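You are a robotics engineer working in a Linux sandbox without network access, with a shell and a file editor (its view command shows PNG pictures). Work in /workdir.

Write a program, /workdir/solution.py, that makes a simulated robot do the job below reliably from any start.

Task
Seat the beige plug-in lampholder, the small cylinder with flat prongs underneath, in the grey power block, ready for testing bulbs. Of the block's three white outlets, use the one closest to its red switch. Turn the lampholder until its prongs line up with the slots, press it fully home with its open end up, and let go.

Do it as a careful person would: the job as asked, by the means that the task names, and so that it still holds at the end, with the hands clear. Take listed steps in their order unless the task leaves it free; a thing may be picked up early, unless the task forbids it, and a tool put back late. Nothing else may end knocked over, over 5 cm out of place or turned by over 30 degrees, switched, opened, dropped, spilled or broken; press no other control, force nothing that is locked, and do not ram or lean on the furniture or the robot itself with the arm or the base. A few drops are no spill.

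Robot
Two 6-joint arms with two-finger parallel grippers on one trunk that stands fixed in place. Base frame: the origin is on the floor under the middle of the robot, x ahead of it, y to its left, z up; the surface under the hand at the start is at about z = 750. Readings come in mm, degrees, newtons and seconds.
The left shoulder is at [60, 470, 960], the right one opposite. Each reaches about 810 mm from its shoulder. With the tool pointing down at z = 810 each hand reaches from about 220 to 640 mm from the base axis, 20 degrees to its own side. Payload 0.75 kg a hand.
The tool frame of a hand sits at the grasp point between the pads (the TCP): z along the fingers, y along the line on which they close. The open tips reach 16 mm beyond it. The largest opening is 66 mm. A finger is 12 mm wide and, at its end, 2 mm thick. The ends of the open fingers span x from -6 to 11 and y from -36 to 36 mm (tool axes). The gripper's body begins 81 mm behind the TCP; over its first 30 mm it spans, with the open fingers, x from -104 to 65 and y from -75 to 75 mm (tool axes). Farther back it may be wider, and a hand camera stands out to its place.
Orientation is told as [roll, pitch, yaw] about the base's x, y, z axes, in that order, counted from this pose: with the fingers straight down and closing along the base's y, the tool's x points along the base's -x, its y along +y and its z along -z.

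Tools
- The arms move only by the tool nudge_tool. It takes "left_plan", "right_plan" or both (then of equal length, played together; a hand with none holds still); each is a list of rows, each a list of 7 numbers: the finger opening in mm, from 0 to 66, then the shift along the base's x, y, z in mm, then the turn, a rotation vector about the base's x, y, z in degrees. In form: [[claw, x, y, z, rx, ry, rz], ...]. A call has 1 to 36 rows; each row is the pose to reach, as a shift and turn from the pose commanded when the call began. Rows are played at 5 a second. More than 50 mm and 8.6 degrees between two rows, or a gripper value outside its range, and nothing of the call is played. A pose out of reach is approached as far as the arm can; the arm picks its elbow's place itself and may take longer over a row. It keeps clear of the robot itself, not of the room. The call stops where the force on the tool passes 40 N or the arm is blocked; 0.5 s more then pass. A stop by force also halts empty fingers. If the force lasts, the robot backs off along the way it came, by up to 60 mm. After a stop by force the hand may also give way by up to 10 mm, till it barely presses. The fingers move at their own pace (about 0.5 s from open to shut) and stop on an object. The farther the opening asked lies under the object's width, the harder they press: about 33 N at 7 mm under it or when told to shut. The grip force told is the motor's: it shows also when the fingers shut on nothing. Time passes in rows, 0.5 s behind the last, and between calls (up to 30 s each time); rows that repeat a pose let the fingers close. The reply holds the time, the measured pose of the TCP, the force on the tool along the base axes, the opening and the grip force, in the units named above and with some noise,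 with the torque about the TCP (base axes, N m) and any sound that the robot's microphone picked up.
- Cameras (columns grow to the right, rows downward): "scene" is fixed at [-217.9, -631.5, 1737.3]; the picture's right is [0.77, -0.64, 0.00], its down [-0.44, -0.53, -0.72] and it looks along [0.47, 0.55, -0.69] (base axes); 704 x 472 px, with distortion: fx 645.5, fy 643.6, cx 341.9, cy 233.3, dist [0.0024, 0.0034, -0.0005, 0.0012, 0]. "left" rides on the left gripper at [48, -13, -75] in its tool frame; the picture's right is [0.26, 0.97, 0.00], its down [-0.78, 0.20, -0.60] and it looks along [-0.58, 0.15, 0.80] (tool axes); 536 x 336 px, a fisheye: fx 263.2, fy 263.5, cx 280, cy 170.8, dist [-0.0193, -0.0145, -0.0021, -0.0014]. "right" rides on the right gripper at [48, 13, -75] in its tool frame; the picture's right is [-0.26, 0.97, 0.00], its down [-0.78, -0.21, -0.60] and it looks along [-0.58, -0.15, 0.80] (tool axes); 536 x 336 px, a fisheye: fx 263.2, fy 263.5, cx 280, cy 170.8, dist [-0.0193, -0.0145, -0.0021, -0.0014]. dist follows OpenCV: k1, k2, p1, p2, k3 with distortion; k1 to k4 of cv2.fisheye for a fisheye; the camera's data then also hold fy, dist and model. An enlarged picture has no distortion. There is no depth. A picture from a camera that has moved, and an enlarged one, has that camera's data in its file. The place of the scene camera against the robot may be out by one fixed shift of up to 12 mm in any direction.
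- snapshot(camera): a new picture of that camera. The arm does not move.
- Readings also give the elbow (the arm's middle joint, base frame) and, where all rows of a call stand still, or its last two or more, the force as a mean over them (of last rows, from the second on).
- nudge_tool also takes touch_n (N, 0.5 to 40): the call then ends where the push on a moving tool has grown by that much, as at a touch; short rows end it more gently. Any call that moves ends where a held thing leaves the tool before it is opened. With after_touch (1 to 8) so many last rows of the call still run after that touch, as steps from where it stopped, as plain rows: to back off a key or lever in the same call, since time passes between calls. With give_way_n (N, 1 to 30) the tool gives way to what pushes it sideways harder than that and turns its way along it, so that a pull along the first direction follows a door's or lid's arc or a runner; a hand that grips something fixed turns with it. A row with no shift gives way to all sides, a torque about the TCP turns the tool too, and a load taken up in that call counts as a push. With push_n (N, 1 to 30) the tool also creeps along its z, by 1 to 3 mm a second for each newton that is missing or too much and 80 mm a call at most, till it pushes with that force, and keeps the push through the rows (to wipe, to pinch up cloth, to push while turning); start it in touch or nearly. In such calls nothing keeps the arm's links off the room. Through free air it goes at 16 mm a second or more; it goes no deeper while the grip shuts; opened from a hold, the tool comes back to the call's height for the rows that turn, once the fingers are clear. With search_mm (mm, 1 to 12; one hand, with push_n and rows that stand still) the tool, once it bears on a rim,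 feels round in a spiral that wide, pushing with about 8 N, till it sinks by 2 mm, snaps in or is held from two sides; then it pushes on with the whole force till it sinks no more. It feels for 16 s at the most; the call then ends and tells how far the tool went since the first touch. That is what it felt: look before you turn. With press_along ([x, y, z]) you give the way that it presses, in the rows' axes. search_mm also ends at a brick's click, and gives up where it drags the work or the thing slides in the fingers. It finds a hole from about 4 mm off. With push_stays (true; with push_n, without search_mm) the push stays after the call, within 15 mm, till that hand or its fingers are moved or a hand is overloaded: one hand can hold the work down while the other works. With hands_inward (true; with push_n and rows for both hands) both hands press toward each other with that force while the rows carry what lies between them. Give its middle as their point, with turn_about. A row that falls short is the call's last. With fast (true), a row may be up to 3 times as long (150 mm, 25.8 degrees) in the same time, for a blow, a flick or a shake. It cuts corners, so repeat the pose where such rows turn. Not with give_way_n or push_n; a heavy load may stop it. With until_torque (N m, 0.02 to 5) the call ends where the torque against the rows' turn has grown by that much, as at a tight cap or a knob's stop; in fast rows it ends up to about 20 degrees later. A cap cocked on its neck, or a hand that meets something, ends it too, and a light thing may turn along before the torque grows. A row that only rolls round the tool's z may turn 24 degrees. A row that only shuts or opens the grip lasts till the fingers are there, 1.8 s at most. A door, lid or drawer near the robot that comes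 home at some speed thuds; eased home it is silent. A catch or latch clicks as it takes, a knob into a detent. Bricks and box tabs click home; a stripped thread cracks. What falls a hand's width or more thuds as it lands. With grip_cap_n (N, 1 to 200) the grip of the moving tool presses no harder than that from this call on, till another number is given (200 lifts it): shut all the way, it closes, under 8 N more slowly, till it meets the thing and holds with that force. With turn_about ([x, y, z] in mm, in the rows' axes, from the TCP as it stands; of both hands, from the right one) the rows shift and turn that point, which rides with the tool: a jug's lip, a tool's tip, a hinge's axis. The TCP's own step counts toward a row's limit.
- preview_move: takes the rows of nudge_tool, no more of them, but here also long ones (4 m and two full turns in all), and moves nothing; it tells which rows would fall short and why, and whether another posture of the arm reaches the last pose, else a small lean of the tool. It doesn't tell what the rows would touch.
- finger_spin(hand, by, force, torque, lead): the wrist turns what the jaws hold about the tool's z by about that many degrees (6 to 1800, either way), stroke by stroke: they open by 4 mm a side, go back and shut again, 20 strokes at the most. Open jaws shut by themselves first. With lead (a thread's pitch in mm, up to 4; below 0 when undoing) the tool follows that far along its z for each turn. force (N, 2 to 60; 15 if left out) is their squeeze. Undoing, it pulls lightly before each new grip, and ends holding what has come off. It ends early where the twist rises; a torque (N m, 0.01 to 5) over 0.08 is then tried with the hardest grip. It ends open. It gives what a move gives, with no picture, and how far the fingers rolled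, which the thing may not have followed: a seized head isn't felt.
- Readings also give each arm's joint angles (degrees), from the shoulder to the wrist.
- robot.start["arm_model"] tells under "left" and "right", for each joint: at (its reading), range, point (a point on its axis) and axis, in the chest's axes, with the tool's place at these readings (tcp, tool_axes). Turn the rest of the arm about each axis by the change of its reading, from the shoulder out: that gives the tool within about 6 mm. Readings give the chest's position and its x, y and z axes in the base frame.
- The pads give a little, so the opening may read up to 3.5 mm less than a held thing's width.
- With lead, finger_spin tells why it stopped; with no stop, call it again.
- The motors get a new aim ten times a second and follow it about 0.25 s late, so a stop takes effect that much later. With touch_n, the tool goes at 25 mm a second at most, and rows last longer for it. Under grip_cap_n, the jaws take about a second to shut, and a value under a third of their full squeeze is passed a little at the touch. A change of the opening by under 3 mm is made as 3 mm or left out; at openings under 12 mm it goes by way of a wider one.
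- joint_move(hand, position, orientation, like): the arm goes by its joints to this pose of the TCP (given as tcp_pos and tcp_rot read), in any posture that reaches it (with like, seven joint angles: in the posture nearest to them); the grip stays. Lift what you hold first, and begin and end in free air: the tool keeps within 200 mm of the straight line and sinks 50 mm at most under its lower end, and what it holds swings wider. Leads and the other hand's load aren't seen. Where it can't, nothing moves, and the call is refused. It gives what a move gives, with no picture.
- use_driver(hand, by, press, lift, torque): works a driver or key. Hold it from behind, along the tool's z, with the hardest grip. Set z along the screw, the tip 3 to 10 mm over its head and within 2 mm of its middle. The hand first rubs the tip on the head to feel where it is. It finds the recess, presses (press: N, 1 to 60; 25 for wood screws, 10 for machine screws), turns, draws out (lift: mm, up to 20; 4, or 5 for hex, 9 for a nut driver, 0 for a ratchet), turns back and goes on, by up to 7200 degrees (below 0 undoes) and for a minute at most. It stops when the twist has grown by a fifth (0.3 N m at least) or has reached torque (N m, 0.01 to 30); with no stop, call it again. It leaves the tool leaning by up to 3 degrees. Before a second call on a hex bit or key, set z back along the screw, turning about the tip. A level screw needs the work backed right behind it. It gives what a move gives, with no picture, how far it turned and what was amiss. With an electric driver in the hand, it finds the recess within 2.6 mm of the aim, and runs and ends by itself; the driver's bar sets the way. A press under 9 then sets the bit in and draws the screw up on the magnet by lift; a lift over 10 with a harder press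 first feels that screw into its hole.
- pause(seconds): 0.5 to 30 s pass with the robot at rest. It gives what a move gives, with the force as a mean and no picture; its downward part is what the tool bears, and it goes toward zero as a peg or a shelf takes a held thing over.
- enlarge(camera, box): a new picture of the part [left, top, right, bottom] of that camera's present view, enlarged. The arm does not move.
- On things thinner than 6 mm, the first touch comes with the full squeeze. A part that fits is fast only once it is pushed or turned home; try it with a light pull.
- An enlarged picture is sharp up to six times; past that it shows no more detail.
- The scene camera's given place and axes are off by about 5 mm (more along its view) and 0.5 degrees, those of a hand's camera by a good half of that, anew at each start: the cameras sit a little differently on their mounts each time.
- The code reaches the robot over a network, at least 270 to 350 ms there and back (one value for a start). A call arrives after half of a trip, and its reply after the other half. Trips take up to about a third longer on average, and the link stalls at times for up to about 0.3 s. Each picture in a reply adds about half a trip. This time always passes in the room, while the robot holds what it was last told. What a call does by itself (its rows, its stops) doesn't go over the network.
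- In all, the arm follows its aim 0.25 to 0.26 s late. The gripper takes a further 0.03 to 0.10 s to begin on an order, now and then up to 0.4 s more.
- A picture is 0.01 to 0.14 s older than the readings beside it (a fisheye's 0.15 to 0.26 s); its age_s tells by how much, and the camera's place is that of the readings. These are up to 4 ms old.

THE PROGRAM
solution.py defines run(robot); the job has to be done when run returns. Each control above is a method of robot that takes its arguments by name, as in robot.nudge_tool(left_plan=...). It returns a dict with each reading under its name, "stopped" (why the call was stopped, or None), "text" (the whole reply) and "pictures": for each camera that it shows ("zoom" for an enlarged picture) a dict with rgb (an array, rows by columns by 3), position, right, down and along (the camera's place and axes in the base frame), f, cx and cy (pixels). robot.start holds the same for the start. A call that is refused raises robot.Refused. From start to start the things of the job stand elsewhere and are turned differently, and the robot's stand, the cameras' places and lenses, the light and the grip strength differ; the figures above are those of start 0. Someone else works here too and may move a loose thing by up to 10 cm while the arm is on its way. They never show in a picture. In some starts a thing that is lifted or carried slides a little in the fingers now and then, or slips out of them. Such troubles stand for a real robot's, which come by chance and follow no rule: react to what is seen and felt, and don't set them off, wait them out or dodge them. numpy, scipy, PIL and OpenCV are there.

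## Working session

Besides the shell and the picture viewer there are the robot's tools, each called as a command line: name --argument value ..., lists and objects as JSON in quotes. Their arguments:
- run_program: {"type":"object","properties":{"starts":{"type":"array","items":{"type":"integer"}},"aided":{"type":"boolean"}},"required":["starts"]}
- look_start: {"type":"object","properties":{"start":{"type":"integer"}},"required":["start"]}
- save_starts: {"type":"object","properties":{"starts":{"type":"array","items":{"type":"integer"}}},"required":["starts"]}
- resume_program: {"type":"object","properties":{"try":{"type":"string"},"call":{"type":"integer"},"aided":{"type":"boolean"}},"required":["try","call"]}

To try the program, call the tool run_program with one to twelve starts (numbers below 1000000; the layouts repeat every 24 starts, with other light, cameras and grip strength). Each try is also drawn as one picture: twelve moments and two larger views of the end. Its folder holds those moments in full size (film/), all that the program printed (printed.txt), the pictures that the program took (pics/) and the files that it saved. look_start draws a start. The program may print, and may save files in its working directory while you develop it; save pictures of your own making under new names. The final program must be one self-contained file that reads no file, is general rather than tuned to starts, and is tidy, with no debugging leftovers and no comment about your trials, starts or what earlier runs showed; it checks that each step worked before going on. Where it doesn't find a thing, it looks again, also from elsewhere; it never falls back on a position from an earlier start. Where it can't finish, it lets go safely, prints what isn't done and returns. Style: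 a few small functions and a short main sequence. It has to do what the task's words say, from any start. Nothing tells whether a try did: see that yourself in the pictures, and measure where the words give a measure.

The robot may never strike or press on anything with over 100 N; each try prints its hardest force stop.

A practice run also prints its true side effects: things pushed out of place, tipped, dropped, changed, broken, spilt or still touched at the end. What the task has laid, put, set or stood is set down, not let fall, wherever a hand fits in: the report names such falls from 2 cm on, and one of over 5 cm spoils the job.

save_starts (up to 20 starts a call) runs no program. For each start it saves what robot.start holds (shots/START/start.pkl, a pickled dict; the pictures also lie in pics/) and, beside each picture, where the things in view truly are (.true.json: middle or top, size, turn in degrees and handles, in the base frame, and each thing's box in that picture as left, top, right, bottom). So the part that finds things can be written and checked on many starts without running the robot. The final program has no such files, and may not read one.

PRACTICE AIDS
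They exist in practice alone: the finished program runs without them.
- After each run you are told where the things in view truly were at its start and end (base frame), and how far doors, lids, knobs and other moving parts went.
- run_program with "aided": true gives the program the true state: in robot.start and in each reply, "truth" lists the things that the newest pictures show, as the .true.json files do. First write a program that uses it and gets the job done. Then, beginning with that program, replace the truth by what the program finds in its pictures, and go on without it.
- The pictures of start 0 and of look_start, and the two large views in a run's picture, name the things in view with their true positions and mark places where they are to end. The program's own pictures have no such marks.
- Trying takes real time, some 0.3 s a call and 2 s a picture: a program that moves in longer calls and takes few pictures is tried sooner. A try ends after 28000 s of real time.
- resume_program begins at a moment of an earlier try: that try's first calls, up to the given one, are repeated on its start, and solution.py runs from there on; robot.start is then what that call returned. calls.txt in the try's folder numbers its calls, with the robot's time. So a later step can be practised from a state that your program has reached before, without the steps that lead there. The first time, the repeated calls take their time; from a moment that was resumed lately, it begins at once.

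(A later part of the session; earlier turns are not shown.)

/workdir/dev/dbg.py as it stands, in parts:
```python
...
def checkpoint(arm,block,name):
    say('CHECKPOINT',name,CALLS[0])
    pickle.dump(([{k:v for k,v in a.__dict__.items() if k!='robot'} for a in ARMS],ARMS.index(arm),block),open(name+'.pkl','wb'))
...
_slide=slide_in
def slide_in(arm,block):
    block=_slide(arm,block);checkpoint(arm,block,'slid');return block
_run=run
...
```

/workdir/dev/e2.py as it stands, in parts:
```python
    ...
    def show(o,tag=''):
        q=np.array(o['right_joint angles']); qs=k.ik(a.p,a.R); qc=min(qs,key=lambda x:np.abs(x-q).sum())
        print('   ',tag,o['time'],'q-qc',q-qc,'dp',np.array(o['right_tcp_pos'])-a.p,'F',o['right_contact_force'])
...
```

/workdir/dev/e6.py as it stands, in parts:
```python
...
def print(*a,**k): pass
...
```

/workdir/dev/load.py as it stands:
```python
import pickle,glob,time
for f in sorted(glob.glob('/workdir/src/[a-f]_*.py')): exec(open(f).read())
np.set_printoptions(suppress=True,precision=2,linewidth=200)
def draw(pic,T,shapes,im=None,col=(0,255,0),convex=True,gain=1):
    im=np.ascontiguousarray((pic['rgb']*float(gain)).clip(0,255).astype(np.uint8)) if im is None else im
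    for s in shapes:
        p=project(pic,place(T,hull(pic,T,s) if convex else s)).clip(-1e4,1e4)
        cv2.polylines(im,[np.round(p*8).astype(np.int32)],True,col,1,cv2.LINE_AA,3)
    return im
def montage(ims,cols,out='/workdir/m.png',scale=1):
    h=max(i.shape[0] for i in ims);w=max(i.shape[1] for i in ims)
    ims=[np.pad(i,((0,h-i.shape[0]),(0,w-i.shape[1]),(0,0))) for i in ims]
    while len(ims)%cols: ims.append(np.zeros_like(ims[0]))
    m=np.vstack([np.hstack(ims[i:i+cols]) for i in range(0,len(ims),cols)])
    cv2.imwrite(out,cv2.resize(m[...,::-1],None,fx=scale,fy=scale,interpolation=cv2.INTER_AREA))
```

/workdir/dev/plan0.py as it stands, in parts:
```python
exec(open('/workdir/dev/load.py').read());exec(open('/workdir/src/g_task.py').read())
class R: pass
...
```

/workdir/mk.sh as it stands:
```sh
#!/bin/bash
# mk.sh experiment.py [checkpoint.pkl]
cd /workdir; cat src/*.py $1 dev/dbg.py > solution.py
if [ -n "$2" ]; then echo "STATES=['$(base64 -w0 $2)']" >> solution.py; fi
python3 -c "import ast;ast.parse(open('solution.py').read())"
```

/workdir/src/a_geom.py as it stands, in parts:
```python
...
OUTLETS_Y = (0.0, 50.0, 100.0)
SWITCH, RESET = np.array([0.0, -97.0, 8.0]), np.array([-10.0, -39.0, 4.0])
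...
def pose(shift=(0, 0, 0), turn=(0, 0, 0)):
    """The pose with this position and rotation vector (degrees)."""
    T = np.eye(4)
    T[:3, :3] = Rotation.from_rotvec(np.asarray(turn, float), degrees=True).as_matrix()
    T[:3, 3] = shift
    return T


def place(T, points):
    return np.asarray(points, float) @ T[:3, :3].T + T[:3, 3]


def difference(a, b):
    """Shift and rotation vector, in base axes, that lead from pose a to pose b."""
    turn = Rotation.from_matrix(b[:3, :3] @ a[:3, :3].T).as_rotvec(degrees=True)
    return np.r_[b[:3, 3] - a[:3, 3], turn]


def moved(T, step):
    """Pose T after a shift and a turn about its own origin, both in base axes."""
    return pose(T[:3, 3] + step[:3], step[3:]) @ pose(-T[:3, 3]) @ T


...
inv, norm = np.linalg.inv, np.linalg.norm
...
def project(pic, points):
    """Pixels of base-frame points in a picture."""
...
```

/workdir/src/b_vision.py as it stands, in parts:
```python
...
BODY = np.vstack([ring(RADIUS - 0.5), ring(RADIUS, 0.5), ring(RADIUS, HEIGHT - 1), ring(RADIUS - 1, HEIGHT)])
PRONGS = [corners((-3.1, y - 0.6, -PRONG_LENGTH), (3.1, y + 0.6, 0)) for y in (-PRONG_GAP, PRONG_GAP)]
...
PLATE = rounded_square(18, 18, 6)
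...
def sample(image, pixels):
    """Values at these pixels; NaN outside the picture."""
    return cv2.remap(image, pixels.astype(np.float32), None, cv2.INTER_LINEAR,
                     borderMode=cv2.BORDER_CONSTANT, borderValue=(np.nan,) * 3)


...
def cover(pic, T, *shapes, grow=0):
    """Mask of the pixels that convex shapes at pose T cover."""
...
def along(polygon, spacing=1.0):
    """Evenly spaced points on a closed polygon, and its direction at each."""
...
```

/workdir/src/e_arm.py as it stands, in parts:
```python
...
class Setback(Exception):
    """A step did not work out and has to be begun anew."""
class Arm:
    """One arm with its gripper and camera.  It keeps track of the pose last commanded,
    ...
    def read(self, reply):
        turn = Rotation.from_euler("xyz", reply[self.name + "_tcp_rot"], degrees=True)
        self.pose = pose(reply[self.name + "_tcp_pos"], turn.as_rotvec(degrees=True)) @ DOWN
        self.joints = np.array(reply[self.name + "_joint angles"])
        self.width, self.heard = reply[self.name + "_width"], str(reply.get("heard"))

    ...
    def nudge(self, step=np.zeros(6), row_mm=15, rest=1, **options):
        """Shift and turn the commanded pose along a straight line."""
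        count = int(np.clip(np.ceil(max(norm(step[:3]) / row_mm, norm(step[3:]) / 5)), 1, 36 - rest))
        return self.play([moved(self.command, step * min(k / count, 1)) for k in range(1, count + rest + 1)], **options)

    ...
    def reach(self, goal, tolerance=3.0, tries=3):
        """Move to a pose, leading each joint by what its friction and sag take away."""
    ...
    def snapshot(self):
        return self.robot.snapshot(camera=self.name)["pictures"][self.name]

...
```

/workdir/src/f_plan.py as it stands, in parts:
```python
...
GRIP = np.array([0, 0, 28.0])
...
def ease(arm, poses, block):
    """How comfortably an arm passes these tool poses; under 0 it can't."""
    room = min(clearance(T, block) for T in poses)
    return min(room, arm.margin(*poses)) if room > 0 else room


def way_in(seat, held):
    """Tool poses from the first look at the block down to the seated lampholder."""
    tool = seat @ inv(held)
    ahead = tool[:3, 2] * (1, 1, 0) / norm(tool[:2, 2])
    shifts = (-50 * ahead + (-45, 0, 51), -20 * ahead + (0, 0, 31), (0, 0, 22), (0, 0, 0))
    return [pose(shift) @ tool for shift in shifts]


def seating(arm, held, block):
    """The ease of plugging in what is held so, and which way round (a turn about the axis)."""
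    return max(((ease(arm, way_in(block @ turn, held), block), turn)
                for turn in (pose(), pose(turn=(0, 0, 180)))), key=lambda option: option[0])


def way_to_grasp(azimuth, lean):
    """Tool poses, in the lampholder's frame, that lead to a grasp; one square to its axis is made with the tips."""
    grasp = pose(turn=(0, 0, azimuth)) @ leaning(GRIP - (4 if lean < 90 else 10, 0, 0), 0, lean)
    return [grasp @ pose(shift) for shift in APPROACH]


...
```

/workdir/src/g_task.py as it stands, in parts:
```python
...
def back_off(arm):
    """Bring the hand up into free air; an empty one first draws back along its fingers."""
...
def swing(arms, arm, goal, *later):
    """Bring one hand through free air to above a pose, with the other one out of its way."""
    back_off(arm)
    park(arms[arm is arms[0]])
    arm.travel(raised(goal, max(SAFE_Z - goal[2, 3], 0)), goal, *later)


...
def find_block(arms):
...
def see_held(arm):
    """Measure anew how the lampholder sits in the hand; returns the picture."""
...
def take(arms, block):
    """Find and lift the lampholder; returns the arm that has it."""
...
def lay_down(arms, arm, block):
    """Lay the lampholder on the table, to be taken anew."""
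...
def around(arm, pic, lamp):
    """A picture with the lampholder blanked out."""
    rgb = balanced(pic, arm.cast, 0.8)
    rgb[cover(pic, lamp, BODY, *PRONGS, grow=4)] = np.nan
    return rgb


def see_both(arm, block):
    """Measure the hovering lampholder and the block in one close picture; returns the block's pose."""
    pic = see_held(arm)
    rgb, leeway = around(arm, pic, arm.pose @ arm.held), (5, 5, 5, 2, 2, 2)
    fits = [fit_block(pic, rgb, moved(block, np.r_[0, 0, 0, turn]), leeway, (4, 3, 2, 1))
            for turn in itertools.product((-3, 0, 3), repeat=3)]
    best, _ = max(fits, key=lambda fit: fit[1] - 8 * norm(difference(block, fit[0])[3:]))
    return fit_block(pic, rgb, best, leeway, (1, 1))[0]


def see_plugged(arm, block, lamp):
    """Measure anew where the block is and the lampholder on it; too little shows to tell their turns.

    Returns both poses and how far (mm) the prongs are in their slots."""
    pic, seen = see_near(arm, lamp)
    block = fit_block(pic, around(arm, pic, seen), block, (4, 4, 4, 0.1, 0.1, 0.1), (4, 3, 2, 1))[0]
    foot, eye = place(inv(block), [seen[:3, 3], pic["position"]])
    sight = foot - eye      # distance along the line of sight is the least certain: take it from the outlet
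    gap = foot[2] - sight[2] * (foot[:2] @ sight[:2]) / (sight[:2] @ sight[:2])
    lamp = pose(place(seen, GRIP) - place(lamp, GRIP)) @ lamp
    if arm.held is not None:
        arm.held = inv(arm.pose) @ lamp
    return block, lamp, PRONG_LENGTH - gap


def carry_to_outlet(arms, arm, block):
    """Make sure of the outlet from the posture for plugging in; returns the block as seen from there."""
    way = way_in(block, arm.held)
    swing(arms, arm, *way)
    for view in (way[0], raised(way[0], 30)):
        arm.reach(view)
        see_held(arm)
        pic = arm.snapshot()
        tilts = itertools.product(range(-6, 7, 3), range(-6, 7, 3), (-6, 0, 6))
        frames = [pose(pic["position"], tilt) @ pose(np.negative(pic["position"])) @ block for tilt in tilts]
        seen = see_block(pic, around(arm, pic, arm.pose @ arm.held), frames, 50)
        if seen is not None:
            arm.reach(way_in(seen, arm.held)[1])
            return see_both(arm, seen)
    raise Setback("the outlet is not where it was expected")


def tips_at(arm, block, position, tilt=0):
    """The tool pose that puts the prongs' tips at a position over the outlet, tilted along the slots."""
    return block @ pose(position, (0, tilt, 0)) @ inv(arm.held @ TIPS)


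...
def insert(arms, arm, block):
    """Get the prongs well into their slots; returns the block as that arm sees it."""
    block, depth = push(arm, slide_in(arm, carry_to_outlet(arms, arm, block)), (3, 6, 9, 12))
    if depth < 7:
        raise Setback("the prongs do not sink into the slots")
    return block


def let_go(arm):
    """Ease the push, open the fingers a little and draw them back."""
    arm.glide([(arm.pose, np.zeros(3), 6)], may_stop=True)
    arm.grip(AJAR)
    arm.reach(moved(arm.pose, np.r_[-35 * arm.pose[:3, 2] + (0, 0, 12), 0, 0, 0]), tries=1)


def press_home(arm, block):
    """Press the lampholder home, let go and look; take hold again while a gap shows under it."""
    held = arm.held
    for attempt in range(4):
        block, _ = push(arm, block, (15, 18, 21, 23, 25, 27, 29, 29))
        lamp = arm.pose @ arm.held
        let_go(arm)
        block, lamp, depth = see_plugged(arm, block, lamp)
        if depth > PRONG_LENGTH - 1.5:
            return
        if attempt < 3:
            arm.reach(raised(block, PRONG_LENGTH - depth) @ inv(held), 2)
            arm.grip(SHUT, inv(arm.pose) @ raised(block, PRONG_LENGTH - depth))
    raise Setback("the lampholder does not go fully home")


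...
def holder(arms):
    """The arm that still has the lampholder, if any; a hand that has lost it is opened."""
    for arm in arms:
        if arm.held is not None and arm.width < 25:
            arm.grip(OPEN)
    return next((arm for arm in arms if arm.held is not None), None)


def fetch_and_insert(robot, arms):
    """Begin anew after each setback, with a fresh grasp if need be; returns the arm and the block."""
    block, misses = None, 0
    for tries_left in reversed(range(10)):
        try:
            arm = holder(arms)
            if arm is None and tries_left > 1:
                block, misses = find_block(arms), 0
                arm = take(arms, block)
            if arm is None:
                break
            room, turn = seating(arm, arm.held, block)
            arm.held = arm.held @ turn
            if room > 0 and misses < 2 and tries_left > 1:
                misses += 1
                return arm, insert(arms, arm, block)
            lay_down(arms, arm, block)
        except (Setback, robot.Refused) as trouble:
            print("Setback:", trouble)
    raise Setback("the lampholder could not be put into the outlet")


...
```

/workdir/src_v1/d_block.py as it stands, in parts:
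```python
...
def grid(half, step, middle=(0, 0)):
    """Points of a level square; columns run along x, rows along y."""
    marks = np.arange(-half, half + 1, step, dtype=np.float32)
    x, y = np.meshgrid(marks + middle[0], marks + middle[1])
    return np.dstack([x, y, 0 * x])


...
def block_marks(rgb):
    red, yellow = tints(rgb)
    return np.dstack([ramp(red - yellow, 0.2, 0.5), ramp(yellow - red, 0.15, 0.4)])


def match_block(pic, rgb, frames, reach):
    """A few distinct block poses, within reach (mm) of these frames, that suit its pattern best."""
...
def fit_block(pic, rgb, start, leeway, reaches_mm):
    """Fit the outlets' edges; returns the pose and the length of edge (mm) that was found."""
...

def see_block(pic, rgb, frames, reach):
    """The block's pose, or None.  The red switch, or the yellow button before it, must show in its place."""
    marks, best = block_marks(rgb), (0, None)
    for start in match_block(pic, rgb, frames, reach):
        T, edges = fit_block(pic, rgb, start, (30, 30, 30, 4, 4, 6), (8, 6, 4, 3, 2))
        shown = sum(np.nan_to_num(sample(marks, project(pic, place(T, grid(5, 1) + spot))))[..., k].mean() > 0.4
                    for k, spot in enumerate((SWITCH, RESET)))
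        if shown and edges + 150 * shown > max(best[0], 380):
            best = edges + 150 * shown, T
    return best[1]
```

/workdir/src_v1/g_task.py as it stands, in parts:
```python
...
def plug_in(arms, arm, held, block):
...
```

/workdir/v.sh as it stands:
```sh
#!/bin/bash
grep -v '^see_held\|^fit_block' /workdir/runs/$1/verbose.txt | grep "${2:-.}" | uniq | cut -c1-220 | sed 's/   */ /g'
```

```bash
cd /workdir && python3 - <<'E'
s=open('src/d_block.py').read()
a=s.index('def see_block(')
s=s[:a]+'''def agreement(pic, rgb, T):
    """How many spots along the outlets' rims are brighter inside than outside at this pose, and how many are not."""
    rim, brightness = along(PLATE, 2)[0], np.log(rgb[..., 0] + 8)
    inner, outer = (sample(brightness, project(pic, place(T, [rim * scale + (0, y, 0) for y in OUTLETS_Y])))
                    for scale in (0.92, 1.06))
    return (inner - outer > 0.08).sum(), (inner - outer <= 0.08).sum()


def see_block(pic, rgb, frames, reach):
    """The block's pose, or None.  The red switch, or the yellow button before it, must show in its place."""
    marks, best = block_marks(rgb), (120, None)
    for start in match_block(pic, rgb, frames, reach):
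        T, _ = fit_block(pic, rgb, start, (30, 30, 30, 4, 4, 6), (8, 6, 4, 3, 2))
        shown = sum(np.nan_to_num(sample(marks, project(pic, place(T, grid(5, 1) + spot))))[..., k].mean() > 0.4
                    for k, spot in enumerate((SWITCH, RESET)))
        good, bad = agreement(pic, rgb, T)
        score = good - bad / 2 + 40 * shown
        if shown and score > best[0]:
            best = score, T
    return best[1]


def refit_block(pic, rgb, block):
    """The block's pose in a close picture, sought from many starts around its last one; None if it does not show."""
    def score(fit):
        good, bad = agreement(pic, rgb, fit[0])
        return good - bad + 0.3 * fit[1] - 2.5 * norm(difference(block, fit[0])[3:])
    sight = (block[:3, 3] - pic["position"]) / norm(block[:3, 3] - pic["position"])
    fits = [fit_block(pic, rgb, moved(block, np.r_[shift * sight, turn]), (8, 8, 8, 3, 3, 3), (6, 4, 3, 2, 1))
            for shift in (-12, 0, 12) for turn in itertools.product((-4, 0, 4), repeat=3)]
    best, _ = fit_block(pic, rgb, max(fits, key=score)[0], (5, 5, 5, 2, 2, 2), (1, 1))
    good, bad = agreement(pic, rgb, best)
    return best if good > max(2 * bad, 20) else None
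'''
open('src/d_block.py','w').write(s)

s=open('src/g_task.py').read()
a=s.index('def see_both(');b=s.index('def see_plugged(')
s=s[:a]+'''def see_both(arm, block):
    """Measure the hovering lampholder and the block in one close picture; returns the block's pose."""
    pic = see_held(arm)
    block = refit_block(pic, around(arm, pic, arm.pose @ arm.held), block)
    if block is None:
        raise Setback("the outlet does not show under the lampholder")
    return block


'''+s[b:]
a=s.index('def carry_to_outlet(');b=s.index('def tips_at(')
s=s[:a]+'''def viewpoints(arm, block):
    """Tool poses near the one for plugging in, those first from which the lampholder hides least of the block."""
    pic, tool = arm.snapshot(), block @ inv(arm.held)
    free = 1 - cover(pic, arm.pose @ arm.held, BODY, *PRONGS, grow=15).astype(np.float32)
    landmarks = np.vstack([PLATE + (0, y, 0) for y in (*OUTLETS_Y, RESET[1], SWITCH[1])])

    def shown(view):
        points = place(arm.pose @ inv(view) @ block, landmarks)
        return np.nansum(sample(free, project(pic, points)[None]) / norm(points - pic["position"], axis=1))
    views = [pose(shift) @ tool for shift in grid(120, 20).reshape(-1, 3) + (0, 0, 51)]
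    return sorted((view for view in views if ease(arm, [view, tool], block) > 0), key=shown, reverse=True)


def carry_to_outlet(arms, arm, block):
    """Make sure of the outlet from the posture for plugging in; returns the block as seen from there."""
    views = viewpoints(arm, block)[:15:5]
    swing(arms, arm, *views[:1], *way_in(block, arm.held))
    for view in views:
        arm.reach(view)
        see_held(arm)
        pic = arm.snapshot()
        tilts = itertools.product(range(-6, 7, 3), range(-6, 7, 3), (-6, 0, 6))
        frames = [pose(pic["position"], tilt) @ pose(np.negative(pic["position"])) @ block for tilt in tilts]
        seen = see_block(pic, around(arm, pic, arm.pose @ arm.held), frames, 50)
        if seen is not None:
            arm.reach(way_in(seen, arm.held)[0])
            return see_both(arm, seen)
    raise Setback("the outlet is not where it was expected")


'''+s[b:]
open('src/g_task.py','w').write(s)
s=open('src/f_plan.py').read()
s=s.replace('''    """Tool poses from the first look at the block down to the seated lampholder."""''','''    """Tool poses from a close look at the outlet down to the seated lampholder."""''')
s=s.replace("shifts = (-50 * ahead + (-45, 0, 51), -20 * ahead + (0, 0, 31), (0, 0, 22), (0, 0, 0))","shifts = (-20 * ahead + (0, 0, 33), (0, 0, 22), (0, 0, 0))")
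open('src/f_plan.py','w').write(s)
E
cat dev/blk5.py | head -30; cat > dev/vp.py <<'E'
exec(open('/workdir/dev/load.py').read())
src=open('/workdir/src/g_task.py').read();exec(src)
ds,i,block=pickle.load(open('/workdir/runs/029_start1/slid.pkl','rb'))
block=pose((490,-45,790))
for d in ds:
  a=Arm.__new__(Arm);a.__dict__.update(d)
  a.snapshot=lambda:dict(a.view(),rgb=np.zeros((336,536,3)))
  for az in (-90,-45,-15,0,15,45,90):
    for lean in (53,):
      g=way_to_grasp(az,lean)[-1];a.held=inv(g);tool=block@g
      if ease(a,way_in(block,a.held),block)<0: continue
      t=time.time();V=viewpoints(a,block)
      pic=a.snapshot();free=1-cover(pic,a.pose@a.held,BODY,*PRONGS,grow=5).astype(np.float32)
      def vis(view): return [round(float(np.nan_to_num(sample(free,project(pic,place(a.pose@inv(view)@block,PLATE*s+(0,y,0)))[None])).mean()),1) for y,s in ((0,1),(50,1),(100,1),(-39,.3),(-97,.5))]
      print(a.name,az,len(V),*[(str((v[:2,3]-tool[:2,3]).round().astype(int)),vis(v)) for v in V[:10:5]])
E
python3 dev/vp.py
```

```text
exec(open('/workdir/dev/load.py').read())
S=pickle.load(open('/workdir/dev/blockset.pkl','rb'))
SH=[p+(0,y,0) for y in OUTLETS_Y for p in [PLATE]+HOLES]
ims=[]
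for i in (64,65,61):
    s=S[i];im=draw(s['pic'],s['out'],SH,convex=False,gain=1.2)
    draw(s['pic'],s['lamp'],[BODY]+PRONGS,im,(255,0,0))
    ims.append(np.ascontiguousarray(im[::-1,::-1]));print(difference(pose(),inv(s['out'])@s['lamp']@TIPS))
montage(ims,3)
left -90 111 ('[-100   60]', [1.0, 1.0, 0.8, 1.0, 1.0]) ('[-120   60]', [1.0, 1.0, 0.5, 1.0, 1.0])
left -15 117 ('[-40 -40]', [1.0, 1.0, 1.0, 1.0, 1.0]) ('[-40  60]', [1.0, 0.8, 1.0, 1.0, 1.0])
left 0 91 ('[-40   0]', [0.8, 1.0, 1.0, 1.0, 0.5]) ('[-20   0]', [0.7, 1.0, 1.0, 0.1, 0.0])
right -15 122 ('[-40  60]', [1.0, 0.9, 0.5, 1.0, 1.0]) ('[-60  80]', [0.8, 0.4, 1.0, 1.0, 1.0])
right 0 147 ('[-20 100]', [1.0, 1.0, 0.6, 1.0, 1.0]) ('[ 0 80]', [1.0, 0.8, 0.2, 1.0, 1.0])
right 15 161 ('[-40   0]', [0.8, 1.0, 1.0, 1.0, 1.0]) ('[-40  80]', [1.0, 1.0, 1.0, 1.0, 1.0])
right 90 147 ('[-100  -20]', [1.0, 1.0, 1.0, 1.0, 0.5]) ('[-100  -60]', [1.0, 1.0, 0.9, 1.0, 1.0])
```

```bash
cd /workdir && python3 - <<'E'
s=open('src/g_task.py').read()
s=s.replace('''    lamp = pose(place(seen, GRIP) - place(lamp, GRIP)) @ lamp
''','''    if gap < -3 or norm(foot[:2]) > 15:
        raise Setback("the lampholder is not on its outlet")
    lamp = pose(place(seen, GRIP) - place(lamp, GRIP)) @ lamp
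''')
s=s.replace("(15, 18, 21, 23, 25, 27, 29, 29)","(16, 20, 23, 25, 27, 29, 31, 33, 33)")
a=s.index('def fetch_and_insert(')
s=s[:a]+'''def plug_in(robot, arms):
    """Fetch, insert and press; begin anew after each setback, with a fresh grasp if need be."""
    block, misses = None, 0
    for tries_left in reversed(range(12)):
        try:
            arm = holder(arms)
            if arm is None and tries_left > 1:
                block, misses = find_block(arms), 0
                arm = take(arms, block)
            if arm is None:
                break
            room, turn = seating(arm, arm.held, block)
            arm.held = arm.held @ turn
            if room > 0 and misses < 2 and tries_left > 1:
                misses += 1
                return press_home(arm, insert(arms, arm, block))
            lay_down(arms, arm, block)
        except (Setback, robot.Refused) as trouble:
            print("Setback:", trouble)
    raise Setback("the lampholder is not seated in the outlet")


def run(robot):
    arms = [Arm(robot, "left"), Arm(robot, "right")]
    try:
        plug_in(robot, arms)
        print("The lampholder is plugged in.")
    except Setback as trouble:
        print("Not done:", trouble)
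    for arm in arms:
        with contextlib.suppress(Setback, robot.Refused):
            if arm.held is not None:
                let_go(arm)
            back_off(arm)
'''
open('src/g_task.py','w').write(s)
s=open('dev/dbg.py').read()
s=s.replace("block=_slide(arm,block);checkpoint(arm,block,'slid');return block","block=_slide(arm,block);checkpoint(arm,block,'slid');return block")
open('dev/dbg.py','w').write(s)
E
./mk.sh /dev/null
cat > s.sh <<'E'
#!/bin/bash
# one-line story per run
for d in /workdir/runs/$1; do echo -n "$(basename $d): "; awk '
/^choose_grasp (left|right)/{printf "g(%s) ",substr($2,1,1)}
/^take (left|right)/{printf "TAKEN "}
/^lay_down None/{printf "LAID "}
/^REL/{r++}
/^slide_in \[/{printf "slid(%d) ",r;r=0;n=0}
/^DEPTH/{n++}
/HEARD/{sub(/.*HEARD /,"");printf "%s@%d ",$0,n+1}
/^(take|insert|press_home|lay_down|find_block) SETBACK/{sub(/ SETBACK/,":");printf "{%s} ",substr($0,1,60)}
/^press_home None/{printf "HOME(%d) ",n}
/Error/{printf "%s ",$0}
END{print ""}' $d/verbose.txt; done
E
chmod +x s.sh; ./s.sh '032*'
```

```text
032_start0: g(r) g(r) TAKEN slid(3) snap@10 HOME(12) 
032_start1: g(r) g(r) TAKEN slid(3) snap@10 HOME(12) 
032_start3: g(l) g(l) TAKEN slid(3) HOME(13) 
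032_start5: g(l) g(l) TAKEN slid(3) snap@11 HOME(13) 
```

run_program --starts '[3,6,8,9,10]' --aided true

```text
start 3: the program ran to its end; ended at 126 s after 83 calls; force stops 2, the hardest at 40 N; side effects: none; picture: runs/033_start3/film.png
truly, at the start (base frame, mm): plug-in lampholder middle [241.0, 167.0, 778.0], turned -149.0 degrees; right bench outlet middle [490.0, 5.0, 781.0], turned -90.0 degrees; power block switch middle [490.0, -92.0, 794.0], turned to -12.0 degrees (shut -12.0, open 12.0); reset button middle [480.0, -34.0, 792.0], slid to -0.0 (shut 0.0, open 3.0); dimmer knob middle [490.0, -163.0, 797.0], turned to 135.0 degrees (shut -135.0, open 135.0); test button middle [500.0, -34.0, 792.0], slid to -0.0 (shut 0.0, open 3.0); pliers middle [433.0, -199.0, 758.0], turned 88.0 degrees; insulating tape middle [500.0, -272.0, 759.0], turned -90.0 degrees; cross screwdriver middle [595.0, -175.0, 765.0], turned -84.0 degrees; voltage pen button middle [588.0, 36.0, 770.0], slid to -0.0 (shut 0.0, open 2.0); voltage pen middle [585.0, 50.0, 759.0], turned 99.0 degrees; battery cap middle [575.0, 123.0, 759.0], turned 99.0 degrees; chrome cover plate middle [700.0, -30.0, 760.0], turned -90.0 degrees; outlet tester middle [578.0, 209.0, 763.0], turned -107.0 degrees
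truly, at the end (base frame, mm): plug-in lampholder middle [490.0, 4.0, 803.0], turned -91.0 degrees; right bench outlet middle [490.0, 5.0, 781.0], turned -90.0 degrees; reset button middle [480.0, -34.0, 792.0], slid to -0.0 (shut 0.0, open 3.0); test button middle [500.0, -34.0, 792.0], slid to -0.0 (shut 0.0, open 3.0); voltage pen button middle [588.0, 36.0, 770.0], slid to -0.0 (shut 0.0, open 2.0); power block switch middle [490.0, -92.0, 794.0], turned to -12.0 degrees (shut -12.0, open 12.0); voltage pen middle [585.0, 50.0, 759.0], turned 99.0 degrees; battery cap middle [575.0, 123.0, 759.0], turned 99.0 degrees; outlet tester middle [578.0, 209.0, 763.0], turned -107.0 degrees; dimmer knob middle [490.0, -163.0, 797.0], turned to 135.0 degrees (shut -135.0, open 135.0); chrome cover plate middle [700.0, -30.0, 760.0], turned -90.0 degrees; cross screwdriver middle [595.0, -175.0, 765.0], turned -84.0 degrees; pliers middle [433.0, -199.0, 758.0], turned 88.0 degrees; insulating tape middle [500.0, -272.0, 759.0], turned -90.0 degrees; sponge middle [600.0, -470.0, 816.0]; parts dish middle [840.0, 95.0, 771.0], turned -90.0 degrees
truly, parts that move: power block switch turns from -12 (shut) to 12 (open) degrees: -12 at the start, -12 to -12 on the way, -12 at the end; reset button slides from 0 (shut) to 3 (open) mm: -0 at the start, -0 to -0 on the way, -0 at the end; dimmer knob turns from -135 (shut) to 135 (open) degrees: 135 at the start, 135 to 135 on the way, 135 at the end; test button slides from 0 (shut) to 3 (open) mm: -0 at the start, -0 to -0 on the way, -0 at the end; voltage pen button slides from 0 (shut) to 2 (open) mm: -0 at the start, -0 to -0 on the way, -0 at the end; fourth lampholder turns from -2 (shut) to 2 (open) degrees: 0 at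 the start, 0 to 0 on the way, 0 at the end
The lampholder is plugged in.

start 6: the program ran to its end; ended at 176 s after 118 calls; force stops 1, the hardest at 40 N; side effects: none; picture: runs/033_start6/film.png
truly, at the start (base frame, mm): plug-in lampholder middle [273.0, -58.0, 778.0], turned 160.0 degrees; right bench outlet middle [490.0, 5.0, 781.0], turned -90.0 degrees; dimmer knob middle [490.0, -163.0, 797.0], turned to 135.0 degrees (shut -135.0, open 135.0); power block switch middle [490.0, -92.0, 794.0], turned to -12.0 degrees (shut -12.0, open 12.0); pliers middle [433.0, -199.0, 758.0], turned 88.0 degrees; reset button middle [480.0, -34.0, 792.0], slid to -0.0 (shut 0.0, open 3.0); test button middle [500.0, -34.0, 792.0], slid to -0.0 (shut 0.0, open 3.0); insulating tape middle [500.0, -272.0, 759.0], turned -90.0 degrees; cross screwdriver middle [595.0, -175.0, 765.0], turned -84.0 degrees; battery cap middle [575.0, 123.0, 759.0], turned 99.0 degrees; voltage pen middle [585.0, 50.0, 759.0], turned 99.0 degrees; outlet tester middle [578.0, 209.0, 763.0], turned -107.0 degrees; chrome cover plate middle [700.0, -30.0, 760.0], turned -90.0 degrees; sponge middle [600.0, -470.0, 816.0]
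truly, at the end (base frame, mm): plug-in lampholder middle [490.0, 4.0, 803.0], turned 91.0 degrees; right bench outlet middle [490.0, 5.0, 781.0], turned -90.0 degrees; reset button middle [480.0, -34.0, 792.0], slid to -0.0 (shut 0.0, open 3.0); test button middle [500.0, -34.0, 792.0], slid to -0.0 (shut 0.0, open 3.0); power block switch middle [490.0, -92.0, 794.0], turned to -12.0 degrees (shut -12.0, open 12.0); dimmer knob middle [490.0, -163.0, 797.0], turned to 135.0 degrees (shut -135.0, open 135.0); voltage pen button middle [588.0, 36.0, 770.0], slid to -0.0 (shut 0.0, open 2.0); voltage pen middle [585.0, 50.0, 759.0], turned 99.0 degrees; cross screwdriver middle [595.0, -175.0, 765.0], turned -84.0 degrees; battery cap middle [575.0, 123.0, 759.0], turned 99.0 degrees; pliers middle [433.0, -199.0, 758.0], turned 88.0 degrees; chrome cover plate middle [700.0, -30.0, 760.0], turned -90.0 degrees; insulating tape middle [500.0, -272.0, 759.0], turned -90.0 degrees; outlet tester middle [578.0, 209.0, 763.0], turned -107.0 degrees; fourth lampholder middle [529.0, 503.0, 767.0], turned to 0.0 degrees (shut -2.0, open 2.0); extension cord middle [442.0, 588.0, 754.0]
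truly, parts that move: dimmer knob turns from -135 (shut) to 135 (open) degrees: 135 at the start, 135 to 135 on the way, 135 at the end; power block switch turns from -12 (shut) to 12 (open) degrees: -12 at the start, -12 to -12 on the way, -12 at the end; reset button slides from 0 (shut) to 3 (open) mm: -0 at the start, -0 to -0 on the way, -0 at the end; test button slides from 0 (shut) to 3 (open) mm: -0 at the start, -0 to -0 on the way, -0 at the end; fourth lampholder turns from -2 (shut) to 2 (open) degrees: 0 at the start, 0 to 0 on the way, 0 at the end; voltage pen button slides from 0 (shut) to 2 (open) mm: -0 at the start, -0 to -0 on the way, -0 at the end
Setback: the outlet does not show under the lampholder
The lampholder is plugged in.

start 8: the program ran to its end; ended at 135 s after 85 calls; force stops 1, the hardest at 40 N; side effects: none; picture: runs/033_start8/film.png
truly, at the start (base frame, mm): plug-in lampholder middle [367.0, 94.0, 778.0], turned -129.0 degrees; right bench outlet middle [490.0, -45.0, 781.0], turned -90.0 degrees; reset button middle [480.0, -84.0, 792.0], slid to -0.0 (shut 0.0, open 3.0); power block switch middle [490.0, -142.0, 794.0], turned to -12.0 degrees (shut -12.0, open 12.0); test button middle [500.0, -84.0, 792.0], slid to -0.0 (shut 0.0, open 3.0); dimmer knob middle [490.0, -213.0, 797.0], turned to 135.0 degrees (shut -135.0, open 135.0); pliers middle [433.0, -249.0, 758.0], turned 88.0 degrees; voltage pen middle [585.0, 0.0, 759.0], turned 99.0 degrees; cross screwdriver middle [595.0, -225.0, 765.0], turned -84.0 degrees; outlet tester middle [578.0, 159.0, 763.0], turned -107.0 degrees; battery cap middle [575.0, 73.0, 759.0], turned 99.0 degrees; insulating tape middle [500.0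, -322.0, 759.0], turned -90.0 degrees; fourth lampholder middle [529.0, 453.0, 767.0], turned to 0.0 degrees (shut -2.0, open 2.0); chrome cover plate middle [700.0, -80.0, 760.0], turned -90.0 degrees; extension cord middle [442.0, 538.0, 754.0]; split cord end middle [438.0, 538.0, 752.0], turned -90.0 degrees
truly, at the end (base frame, mm): plug-in lampholder middle [490.0, -45.0, 803.0], turned 90.0 degrees; right bench outlet middle [490.0, -45.0, 781.0], turned -90.0 degrees; reset button middle [480.0, -84.0, 792.0], slid to -0.0 (shut 0.0, open 3.0); test button middle [500.0, -84.0, 792.0], slid to -0.0 (shut 0.0, open 3.0); power block switch middle [490.0, -142.0, 794.0], turned to -12.0 degrees (shut -12.0, open 12.0); voltage pen button middle [588.0, -14.0, 770.0], slid to -0.0 (shut 0.0, open 2.0); voltage pen middle [585.0, 0.0, 759.0], turned 99.0 degrees; battery cap middle [575.0, 73.0, 759.0], turned 99.0 degrees; dimmer knob middle [490.0, -213.0, 797.0], turned to 135.0 degrees (shut -135.0, open 135.0); outlet tester middle [578.0, 159.0, 763.0], turned -107.0 degrees; pliers middle [433.0, -249.0, 758.0], turned 88.0 degrees; cross screwdriver middle [595.0, -225.0, 765.0], turned -84.0 degrees; chrome cover plate middle [700.0, -80.0, 760.0], turned -90.0 degrees; insulating tape middle [500.0, -322.0, 759.0], turned -90.0 degrees; sponge middle [600.0, -520.0, 816.0]; parts dish middle [840.0, 45.0, 771.0], turned -90.0 degrees
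truly, parts that move: reset button slides from 0 (shut) to 3 (open) mm: -0 at the start, -0 to -0 on the way, -0 at the end; power block switch turns from -12 (shut) to 12 (open) degrees: -12 at the start, -12 to -12 on the way, -12 at the end; test button slides from 0 (shut) to 3 (open) mm: -0 at the start, -0 to -0 on the way, -0 at the end; dimmer knob turns from -135 (shut) to 135 (open) degrees: 135 at the start, 135 to 135 on the way, 135 at the end; fourth lampholder turns from -2 (shut) to 2 (open) degrees: 0 at the start, 0 to 0 on the way, 0 at the end; voltage pen button slides from 0 (shut) to 2 (open) mm: -0 at the start, -0 to -0 on the way, -0 at the end
The lampholder is plugged in.

start 9: the program ran to its end; ended at 181 s after 114 calls; force stops 0; side effects: none; picture: runs/033_start9/film.png
truly, at the start (base frame, mm): plug-in lampholder middle [332.0, 71.0, 778.0], turned -57.0 degrees; right bench outlet middle [490.0, 5.0, 781.0], turned -90.0 degrees; dimmer knob middle [490.0, -163.0, 797.0], turned to 135.0 degrees (shut -135.0, open 135.0); power block switch middle [490.0, -92.0, 794.0], turned to -12.0 degrees (shut -12.0, open 12.0); pliers middle [433.0, -199.0, 758.0], turned 88.0 degrees; reset button middle [480.0, -34.0, 792.0], slid to -0.0 (shut 0.0, open 3.0); test button middle [500.0, -34.0, 792.0], slid to -0.0 (shut 0.0, open 3.0); insulating tape middle [500.0, -272.0, 759.0], turned -90.0 degrees; cross screwdriver middle [595.0, -175.0, 765.0], turned -84.0 degrees; voltage pen button middle [588.0, 36.0, 770.0], slid to -0.0 (shut 0.0, open 2.0); voltage pen middle [585.0, 50.0, 759.0], turned 99.0 degrees; chrome cover plate middle [700.0, -30.0, 760.0], turned -90.0 degrees; battery cap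 middle [575.0, 123.0, 759.0], turned 99.0 degrees; outlet tester middle [578.0, 209.0, 763.0], turned -107.0 degrees; sponge middle [600.0, -470.0, 816.0]
truly, at the end (base frame, mm): plug-in lampholder middle [489.0, 5.0, 803.0], turned 90.0 degrees; right bench outlet middle [490.0, 5.0, 781.0], turned -90.0 degrees; reset button middle [480.0, -34.0, 792.0], slid to -0.0 (shut 0.0, open 3.0); test button middle [500.0, -34.0, 792.0], slid to -0.0 (shut 0.0, open 3.0); power block switch middle [490.0, -92.0, 794.0], turned to -12.0 degrees (shut -12.0, open 12.0); dimmer knob middle [490.0, -163.0, 797.0], turned to 135.0 degrees (shut -135.0, open 135.0); voltage pen button middle [588.0, 36.0, 770.0], slid to -0.0 (shut 0.0, open 2.0); voltage pen middle [585.0, 50.0, 759.0], turned 99.0 degrees; pliers middle [433.0, -199.0, 758.0], turned 88.0 degrees; battery cap middle [575.0, 123.0, 759.0], turned 99.0 degrees; cross screwdriver middle [595.0, -175.0, 765.0], turned -84.0 degrees; chrome cover plate middle [700.0, -30.0, 760.0], turned -90.0 degrees; insulating tape middle [500.0, -272.0, 759.0], turned -90.0 degrees; outlet tester middle [578.0, 209.0, 763.0], turned -107.0 degrees; fourth lampholder middle [529.0, 503.0, 767.0], turned to 0.0 degrees (shut -2.0, open 2.0); split cord end middle [438.0, 588.0, 752.0], turned -90.0 degrees
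truly, parts that move: dimmer knob turns from -135 (shut) to 135 (open) degrees: 135 at the start, 135 to 135 on the way, 135 at the end; power block switch turns from -12 (shut) to 12 (open) degrees: -12 at the start, -12 to -12 on the way, -12 at the end; reset button slides from 0 (shut) to 3 (open) mm: -0 at the start, -0 to -0 on the way, -0 at the end; test button slides from 0 (shut) to 3 (open) mm: -0 at the start, -0 to -0 on the way, -0 at the end; voltage pen button slides from 0 (shut) to 2 (open) mm: -0 at the start, -0 to -0 on the way, -0 at the end; fourth lampholder turns from -2 (shut) to 2 (open) degrees: 0 at the start, 0 to 0 on the way, 0 at the end
The lampholder is plugged in.

start 10: the program ran to its end; ended at 133 s after 84 calls; force stops 0; side effects: none; picture: runs/033_start10/film.png
truly, at the start (base frame, mm): plug-in lampholder middle [385.0, 167.0, 778.0], turned -40.0 degrees; right bench outlet middle [490.0, 5.0, 781.0], turned -90.0 degrees; reset button middle [480.0, -34.0, 792.0], slid to -0.0 (shut 0.0, open 3.0); power block switch middle [490.0, -92.0, 794.0], turned to -12.0 degrees (shut -12.0, open 12.0); test button middle [500.0, -34.0, 792.0], slid to -0.0 (shut 0.0, open 3.0); dimmer knob middle [490.0, -163.0, 797.0], turned to 135.0 degrees (shut -135.0, open 135.0); pliers middle [433.0, -199.0, 758.0], turned 88.0 degrees; outlet tester middle [578.0, 209.0, 763.0], turned -107.0 degrees; fourth lampholder middle [529.0, 503.0, 767.0], turned to 0.0 degrees (shut -2.0, open 2.0); cross screwdriver middle [595.0, -175.0, 765.0], turned -84.0 degrees; voltage pen middle [585.0, 50.0, 759.0], turned 99.0 degrees; battery cap middle [575.0, 123.0, 759.0], turned 99.0 degrees; extension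 cord middle [442.0, 588.0, 754.0]; mounting crossbar middle [625.0, 509.0, 751.0], turned -111.0 degrees; split cord end middle [438.0, 588.0, 752.0], turned -90.0 degrees; extension cord plug middle [506.0, 612.0, 760.0], turned -121.0 degrees
truly, at the end (base frame, mm): plug-in lampholder middle [491.0, 5.0, 803.0], turned -91.0 degrees; right bench outlet middle [490.0, 5.0, 781.0], turned -90.0 degrees; test button middle [500.0, -34.0, 792.0], slid to -0.0 (shut 0.0, open 3.0); reset button middle [480.0, -34.0, 792.0], slid to -0.0 (shut 0.0, open 3.0); voltage pen button middle [588.0, 36.0, 770.0], slid to -0.0 (shut 0.0, open 2.0); voltage pen middle [585.0, 50.0, 759.0], turned 99.0 degrees; battery cap middle [575.0, 123.0, 759.0], turned 99.0 degrees; power block switch middle [490.0, -92.0, 794.0], turned to -12.0 degrees (shut -12.0, open 12.0); outlet tester middle [578.0, 209.0, 763.0], turned -107.0 degrees; dimmer knob middle [490.0, -163.0, 797.0], turned to 135.0 degrees (shut -135.0, open 135.0); chrome cover plate middle [700.0, -30.0, 760.0], turned -90.0 degrees; cross screwdriver middle [595.0, -175.0, 765.0], turned -84.0 degrees; pliers middle [433.0, -199.0, 758.0], turned 88.0 degrees; insulating tape middle [500.0, -272.0, 759.0], turned -90.0 degrees; sponge middle [600.0, -470.0, 816.0]; parts dish middle [840.0, 95.0, 771.0], turned -90.0 degrees
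truly, parts that move: reset button slides from 0 (shut) to 3 (open) mm: -0 at the start, -0 to -0 on the way, -0 at the end; power block switch turns from -12 (shut) to 12 (open) degrees: -12 at the start, -12 to -12 on the way, -12 at the end; test button slides from 0 (shut) to 3 (open) mm: -0 at the start, -0 to -0 on the way, -0 at the end; dimmer knob turns from -135 (shut) to 135 (open) degrees: 135 at the start, 135 to 135 on the way, 135 at the end; fourth lampholder turns from -2 (shut) to 2 (open) degrees: 0 at the start, 0 to 0 on the way, 0 at the end; voltage pen button slides from 0 (shut) to 2 (open) mm: -0 at the start, -0 to -0 on the way, -0 at the end
The lampholder is plugged in.
```

```bash
cd /workdir && ./s.sh '033*'; python3 dev/mkblk.py | grep 033
```

```text
033_start10: g(l) g(l) g(l) TAKEN slid(3) snap@9 HOME(11) 
033_start3: g(l) g(l) TAKEN slid(3) snap@12 HOME(14) 
033_start6: g(r) g(r) g(r) TAKEN {insert: the outlet does not show under the lampholder} slid(3) snap@23 HOME(24) 
033_start8: g(l) g(l) TAKEN slid(3) snap@9 HOME(11) 
033_start9: g(l) g(l) g(r) TAKEN LAID g(r) g(r) TAKEN slid(3) snap@9 HOME(11) 
('033_start10', 0) far [1. 0. 1.] [-1. -1.]
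('033_start3', 0) far [ 0. -0.  1.] [-0.  1.]
('033_start6', 0) far [ 0. -2.  2.] [-3.  2.]
('033_start6', 1) far [ 1. -1.  3.] [-3.  2.]
('033_start8', 0) far [1. 1. 1.] [-2. -1.]
('033_start9', 0) far [-1.  1.  1.] [-1. -1.]
```

```bash
cd /workdir && cat > d.sh <<'E'
#!/bin/bash
# pushes: force reading, depth, offset, grip point, truth
awk '/^slide_in \[/{f=1} f' /workdir/runs/$1/verbose.txt | grep 'nudge\|^DEPTH' | sed 's/.*nudge.* F \[/F[/; s/\.0\([],]\)/\1/g; s/   */ /g; s/in row.*/ /; s/\[ /[/g; s/DEPTH//' | awk '/^F/{l=$0;next} {print l,$0}' | cut -c1-150
E
chmod +x d.sh; ./d.sh 033_start6; ./d.sh 033_start3 | tail -10; python3 - <<'E'
import pickle,glob
for r in sorted(glob.glob('runs/03[23]_*')):
    L=pickle.load(open(f'{r}/log.pkl','rb'))
    g=[(e[4][e[1]+'_grip_force']) for e in L if e[0]=='move' and 25<e[4][e[1]+'_width']<40]
    print(r[5:],g[5],end='; ')
E
```

```text
F[16.1, 15.7, 6.5] w 33.8   10.0 off [0.6 2.2] grip [-0.7 1.9 3. ] ([490, 6, 809], 89, 2)
F[11.6, 14.2, 9.2] w 33.8   11.0 off [-0.3 -0.2] grip [-0.1 1.6 2.3] ([489, 4, 808], 89, 2)
F[12.7, 14.8, 14.5] w 33.8   11.3 off [-0.6 -1. ] grip [-0. 1.8 2.3] ([489, 4, 808], 89, 3)
F[-10.8, -4.7, 14.5] w 33.8   11.3 off [-0.6 -1. ] grip [-0.1 1.7 2.3] ([489, 4, 808], 90, 3)
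F[-7.8, -1.6, 18.8] w 33.8   11.4 off [-0.6 -0.9] grip [-0.1 1.7 2.3] ([489, 4, 808], 90, 3)
F[0.4, 4.8, 22.4] w 33.8   11.8 off [-0.7 -1.3] grip [0.1 1.6 2. ] ([489, 3, 808], 90, 4)
F[-7.7, 0.5, 23.2] w 33.8   11.9 off [-0.8 -1.5] grip [-0. 1.6 1.9] ([489, 3, 807], 90, 4)
F[-16.7, -7, 26.5] w 33.8   11.9 off [-0.6 -1.6] grip [-0.2 1.9 1.8] ([489, 3, 807], 90, 4)
F[-15.6, -5.6, 28.1] w 33.8   12.0 off [-0.6 -1.6] grip [0.1 1.6 1.9] ([489, 3, 807], 90, 4)
F[-9.4, -0.5, 31.2] w 33.8   12.3 off [-0.4 -1.5] grip [0.2 1.6 1.6] ([489, 3, 807], 90, 4)
F[-2.2, -3.3, 0.6] w 33.8 stopped    12.5 off [-0.1 -1.3] grip [0.1 1.7 1.8] ([489, 4, 807], 90, 3)
F[-8.1, 3.7, 26.7] w 33.8   12.6 off [-0.3 -1.4] grip [0.2 1.8 1.7] ([489, 4, 807], 90, 3)
F[-15.7, -3.6, 26.2] w 33.8   12.7 off [-0.2 -1.5] grip [0.3 1.8 1.5] ([489, 3, 807], 90, 4)
F[15.8, 14.7, -5.6] w 48.8   13.0 off [0.6 -1.1] grip [21.5 4. 52.2] ([489, 4, 807], 90, 3)
F[21.4, 25.7, 12.4] w 33.1   13.0 off [0. -1.7] grip [7.3 1.7 9.2] ([489, 3, 806], 91, 4)
F[0.6, 7.4, 13.8] w 33.1   13.1 off [-0.5 -2.8] grip [7.2 1.6 9.1] ([489, 3, 806], 91, 4)
F[-0.8, 6.6, 19.3] w 33.1   13.2 off [-0.5 -2.7] grip [6.8 1.6 9.1] ([489, 3, 806], 91, 4)
F[-15.9, -6.4, 22.9] w 33.1   13.2 off [-0.4 -2.7] grip [7. 1.6 9.1] ([489, 4, 806], 91, 4)
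F[-15.8, -7, 25.4] w 33.1   13.2 off [-0.2 -2.4] grip [6.8 1.4 9.1] ([489, 4, 806], 92, 3)
F[-16.3, -8.4, 27] w 33.1   13.2 off [-0. -2.4] grip [7.2 1.8 8.8] ([489, 4, 806], 91, 3)
F[-9.1, -2.2, 31.5] w 33.1   13.3 off [0. -2.4] grip [7.4 1.7 8.7] ([489, 4, 806], 91, 3)
F[-15.8, -6.3, 29.1] w 33.1   14.8 off [0.1 -2.2] grip [6.9 1.9 8.8] ([490, 4, 805], 91, 3)
F[-17.9, -9.1, 30.8] w 33.1 HEARD snap  16.0 off [0.1 -2.3] grip [6.6 1.6 8.9] ([490, 4, 803], 91, 3)
F[14.8, 13, -6.5] w 49.1   16.6 off [0.4 -1.8] grip [23. 4.9 55.6] ([490, 4, 803], 91, 3)
F[0.3, -2.1, 17.7] w 33.9   10.8 off [-1.2 0.1] grip [-2.8 -1.2 3.1] ([489, 4, 808], -90, 1)
F[-6.3, 1.5, 21.2] w 33.9   11.5 off [-1.4 0.9] grip [-2.7 -1.1 2.6] ([489, 5, 807], -90, 1)
F[-12.1, 7.4, 27.3] w 33.9   11.5 off [-2.1 1.6] grip [-2.7 -1.2 2.5] ([489, 5, 807], -90, 1)
F[-5, 3.6, 0.7] w 33.9 stopped    11.6 off [-1.5 1.2] grip [-2.6 -1.1 2.4] ([489, 4, 807], -90, 1)
F[-9.4, 7, 26.8] w 33.9   11.6 off [-1.6 1. ] grip [-2.9 -1.2 2.7] ([489, 4, 807], -90, 1)
F[-15.4, 10.1, 30.8] w 33.9   11.8 off [-1.4 0.8] grip [-3. -1.1 2.3] ([490, 4, 806], -91, 2)
F[-14.9, 8.6, 29.3] w 33.9   11.9 off [-0.9 0. ] grip [-3.1 -1. 2.8] ([490, 4, 806], -91, 3)
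F[-5.9, 0.9, 32.3] w 33.9 HEARD snap  14.8 off [-0.8 0.4] grip [-3.2 -0.8 2.5] ([490, 4, 803], -91, 3)
F[-6.8, 4.9, 1.6] w 33.9 stopped    14.9 off [-0.4 0.2] grip [-3.2 -1. 2.7] ([490, 4, 803], -91, 2)
F[15.2, -12.8, -7.8] w 48.6   16.0 off [1.1 -2.6] grip [23.6 -4.1 51.7] ([490, 4, 803], -91, 2)
032_start0 32.9; 032_start1 26.4; 032_start3 33.3; 032_start5 31.4; 033_start10 32.4; 033_start3 33.0; 033_start6 32.7; 033_start8 33.4; 033_start9 30.0; 
```

```bash
cd /workdir && awk '/^slide_in \[/{f=1} f' runs/033_start6/verbose.txt | grep 'nudge\|fit_block' | sed 's/\.0\([],]\)/\1/g; s/   */ /g; s/in row.*/ /; s/\[ /[/g; s/fit_block see_plugged//; s/nudge r//' | cut -c1-130 | sed -n '1,2p;7,8p;19,20p;25,38p'; ./v.sh 033_start6 'REL\|carry\|SETB'
```

```text
 61  100.5 step [0. -5.5 -3.7 -2.8 0.3 -5.9 0.3] -> [485.3, 9.3, 819.8] [-1.9, -40.2, 81.9] F [16.1, 15.7, 6.5] w 33.8 
 [[485. 8.1 784.7] z[-5. 5. 100.] yaw93]
 67  108.0 step [0. 2.6 1.1 -0. -0.1 -0.1 0.3] -> [484.2, 7.2, 818.9] [-2.5, -39.7, 82.6] F [-10.8, -4.7, 14.5] w 33.8 
 [[485. 8.3 784.5] z[-5. 5. 100.] yaw93]
 79  122.8 step [0. -0.6 -1.6 -4.7 -0.5 0.5 -0.1] -> [484.8, 6.9, 818] [-1.9, -39, 82.7] F [-9.4, -0.5, 31.2] w 33.8 
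 [[485.3 7.9 784.5] z[-5. 5. 100.] yaw93]
 85  130.0 step [0. 0.4 0.4 -0.3 -0.1 0. -0.1] -> [484.8, 6.8, 817.6] [-1.8, -38.8, 82.9] F [-15.7, -3.6, 26.2] w 33.8 
 [[484.9 7.7 784.5] z[-5. 5. 100.] yaw93]
 87  132.8 step [0. 8.1 30.3 72.3 6.6 -4.3 -0.2] -> [485.1, 6.7, 817.3] [-1.7, -38.7, 82.9] F [-1.6, -2.2, -0.1] w 33.8 
 88  134.7 step [49. 0. 0. 0. 0. 0. 0.] -> [485, 7.3, 818.1] [-1.7, -38.9, 82.9] F [-5.9, -4.1, -1.3] w 48.8 
 89  136.7 step [49. -2.7 -22.1 60.6 1. -1.3 0.2] -> [483.5, -11, 869.8] [-2.9, -39.7, 83.9] F [15.8, 14.7, -5.6] w 48.8 
 [[484.8 5.5 784.9] z[-5. 5. 100.] yaw93]
 91  139.4 step [49. 4.5 23.6 -55.9 0.4 -0.1 -0.9] -> [487.7, 9.1, 834.9] [-4.3, -41.1, 83.9] F [-14.1, -13, 4.1] w 48.8 
 92  140.6 step [49. -5.5 -6. -12.1 -1.2 1.4 -0.1] -> [485.6, 6.7, 828.5] [-3.3, -40.6, 82.8] F [1.8, 2, 3.9] w 48.8 
 93  141.8 step [49. 4.4 3.3 5.3 0.5 -0.8 0.2] -> [486.4, 7.5, 828.3] [-3.7, -40.6, 83.2] F [-9.9, -9, 4.2] w 48.8 
 94  143.7 step [0. 0. 0. 0. 0. 0. 0.] -> [486.9, 8, 828.7] [-3.5, -40.5, 83.3] F [-18.2, -14.4, 3.9] w 33.7 
 95  145.5 step [0. -8.6 -19.6 -36. -3.6 2.8 0.2] -> [484.3, 7, 827.9] [-3.5, -40.8, 83.2] F [21.4, 25.7, 12.4] w 33.1 
 [[484.7 7.8 784.8] z[-5. 5. 100.] yaw93]
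 97  148.0 step [0. 1.2 0.5 -3.2 -0.4 -0.2 0.2] -> [484, 7, 827.8] [-3.7, -40.7, 83.4] F [0.6, 7.4, 13.8] w 33.1 
 [[485. 8.9 784.3] z[-5. 5. 100.] yaw93]
carry_to_outlet SETBACK the outlet does not show under the lampholder
insert SETBACK the outlet does not show under the lampholder
REL tips [ 0.2 -15.9 16.4] rot [ 0.1 -1.1 -2.8] lag [ 0. -0.5 -0.7 0.1 -0.1 0.1] ([489.0, -11.0, 835.0], 88.0, 1)
carry_to_outlet [[484.9 8.4 783.7] z[ -4. 4. 100.] yaw94]
REL tips [-4.5 -8.7 11.2] rot [-0.7 6.1 -1.1] lag [-0.2 0. -1.5 0.1 0.5 0.1] ([488.0, -3.0, 829.0], 91.0, 6)
REL tips [-4.8 -7.3 5. ] rot [1.2 7.1 2.7] lag [-0.1 -0.1 -1.4 0.1 0.2 0.2] ([489.0, -1.0, 822.0], 92.0, 6)
```

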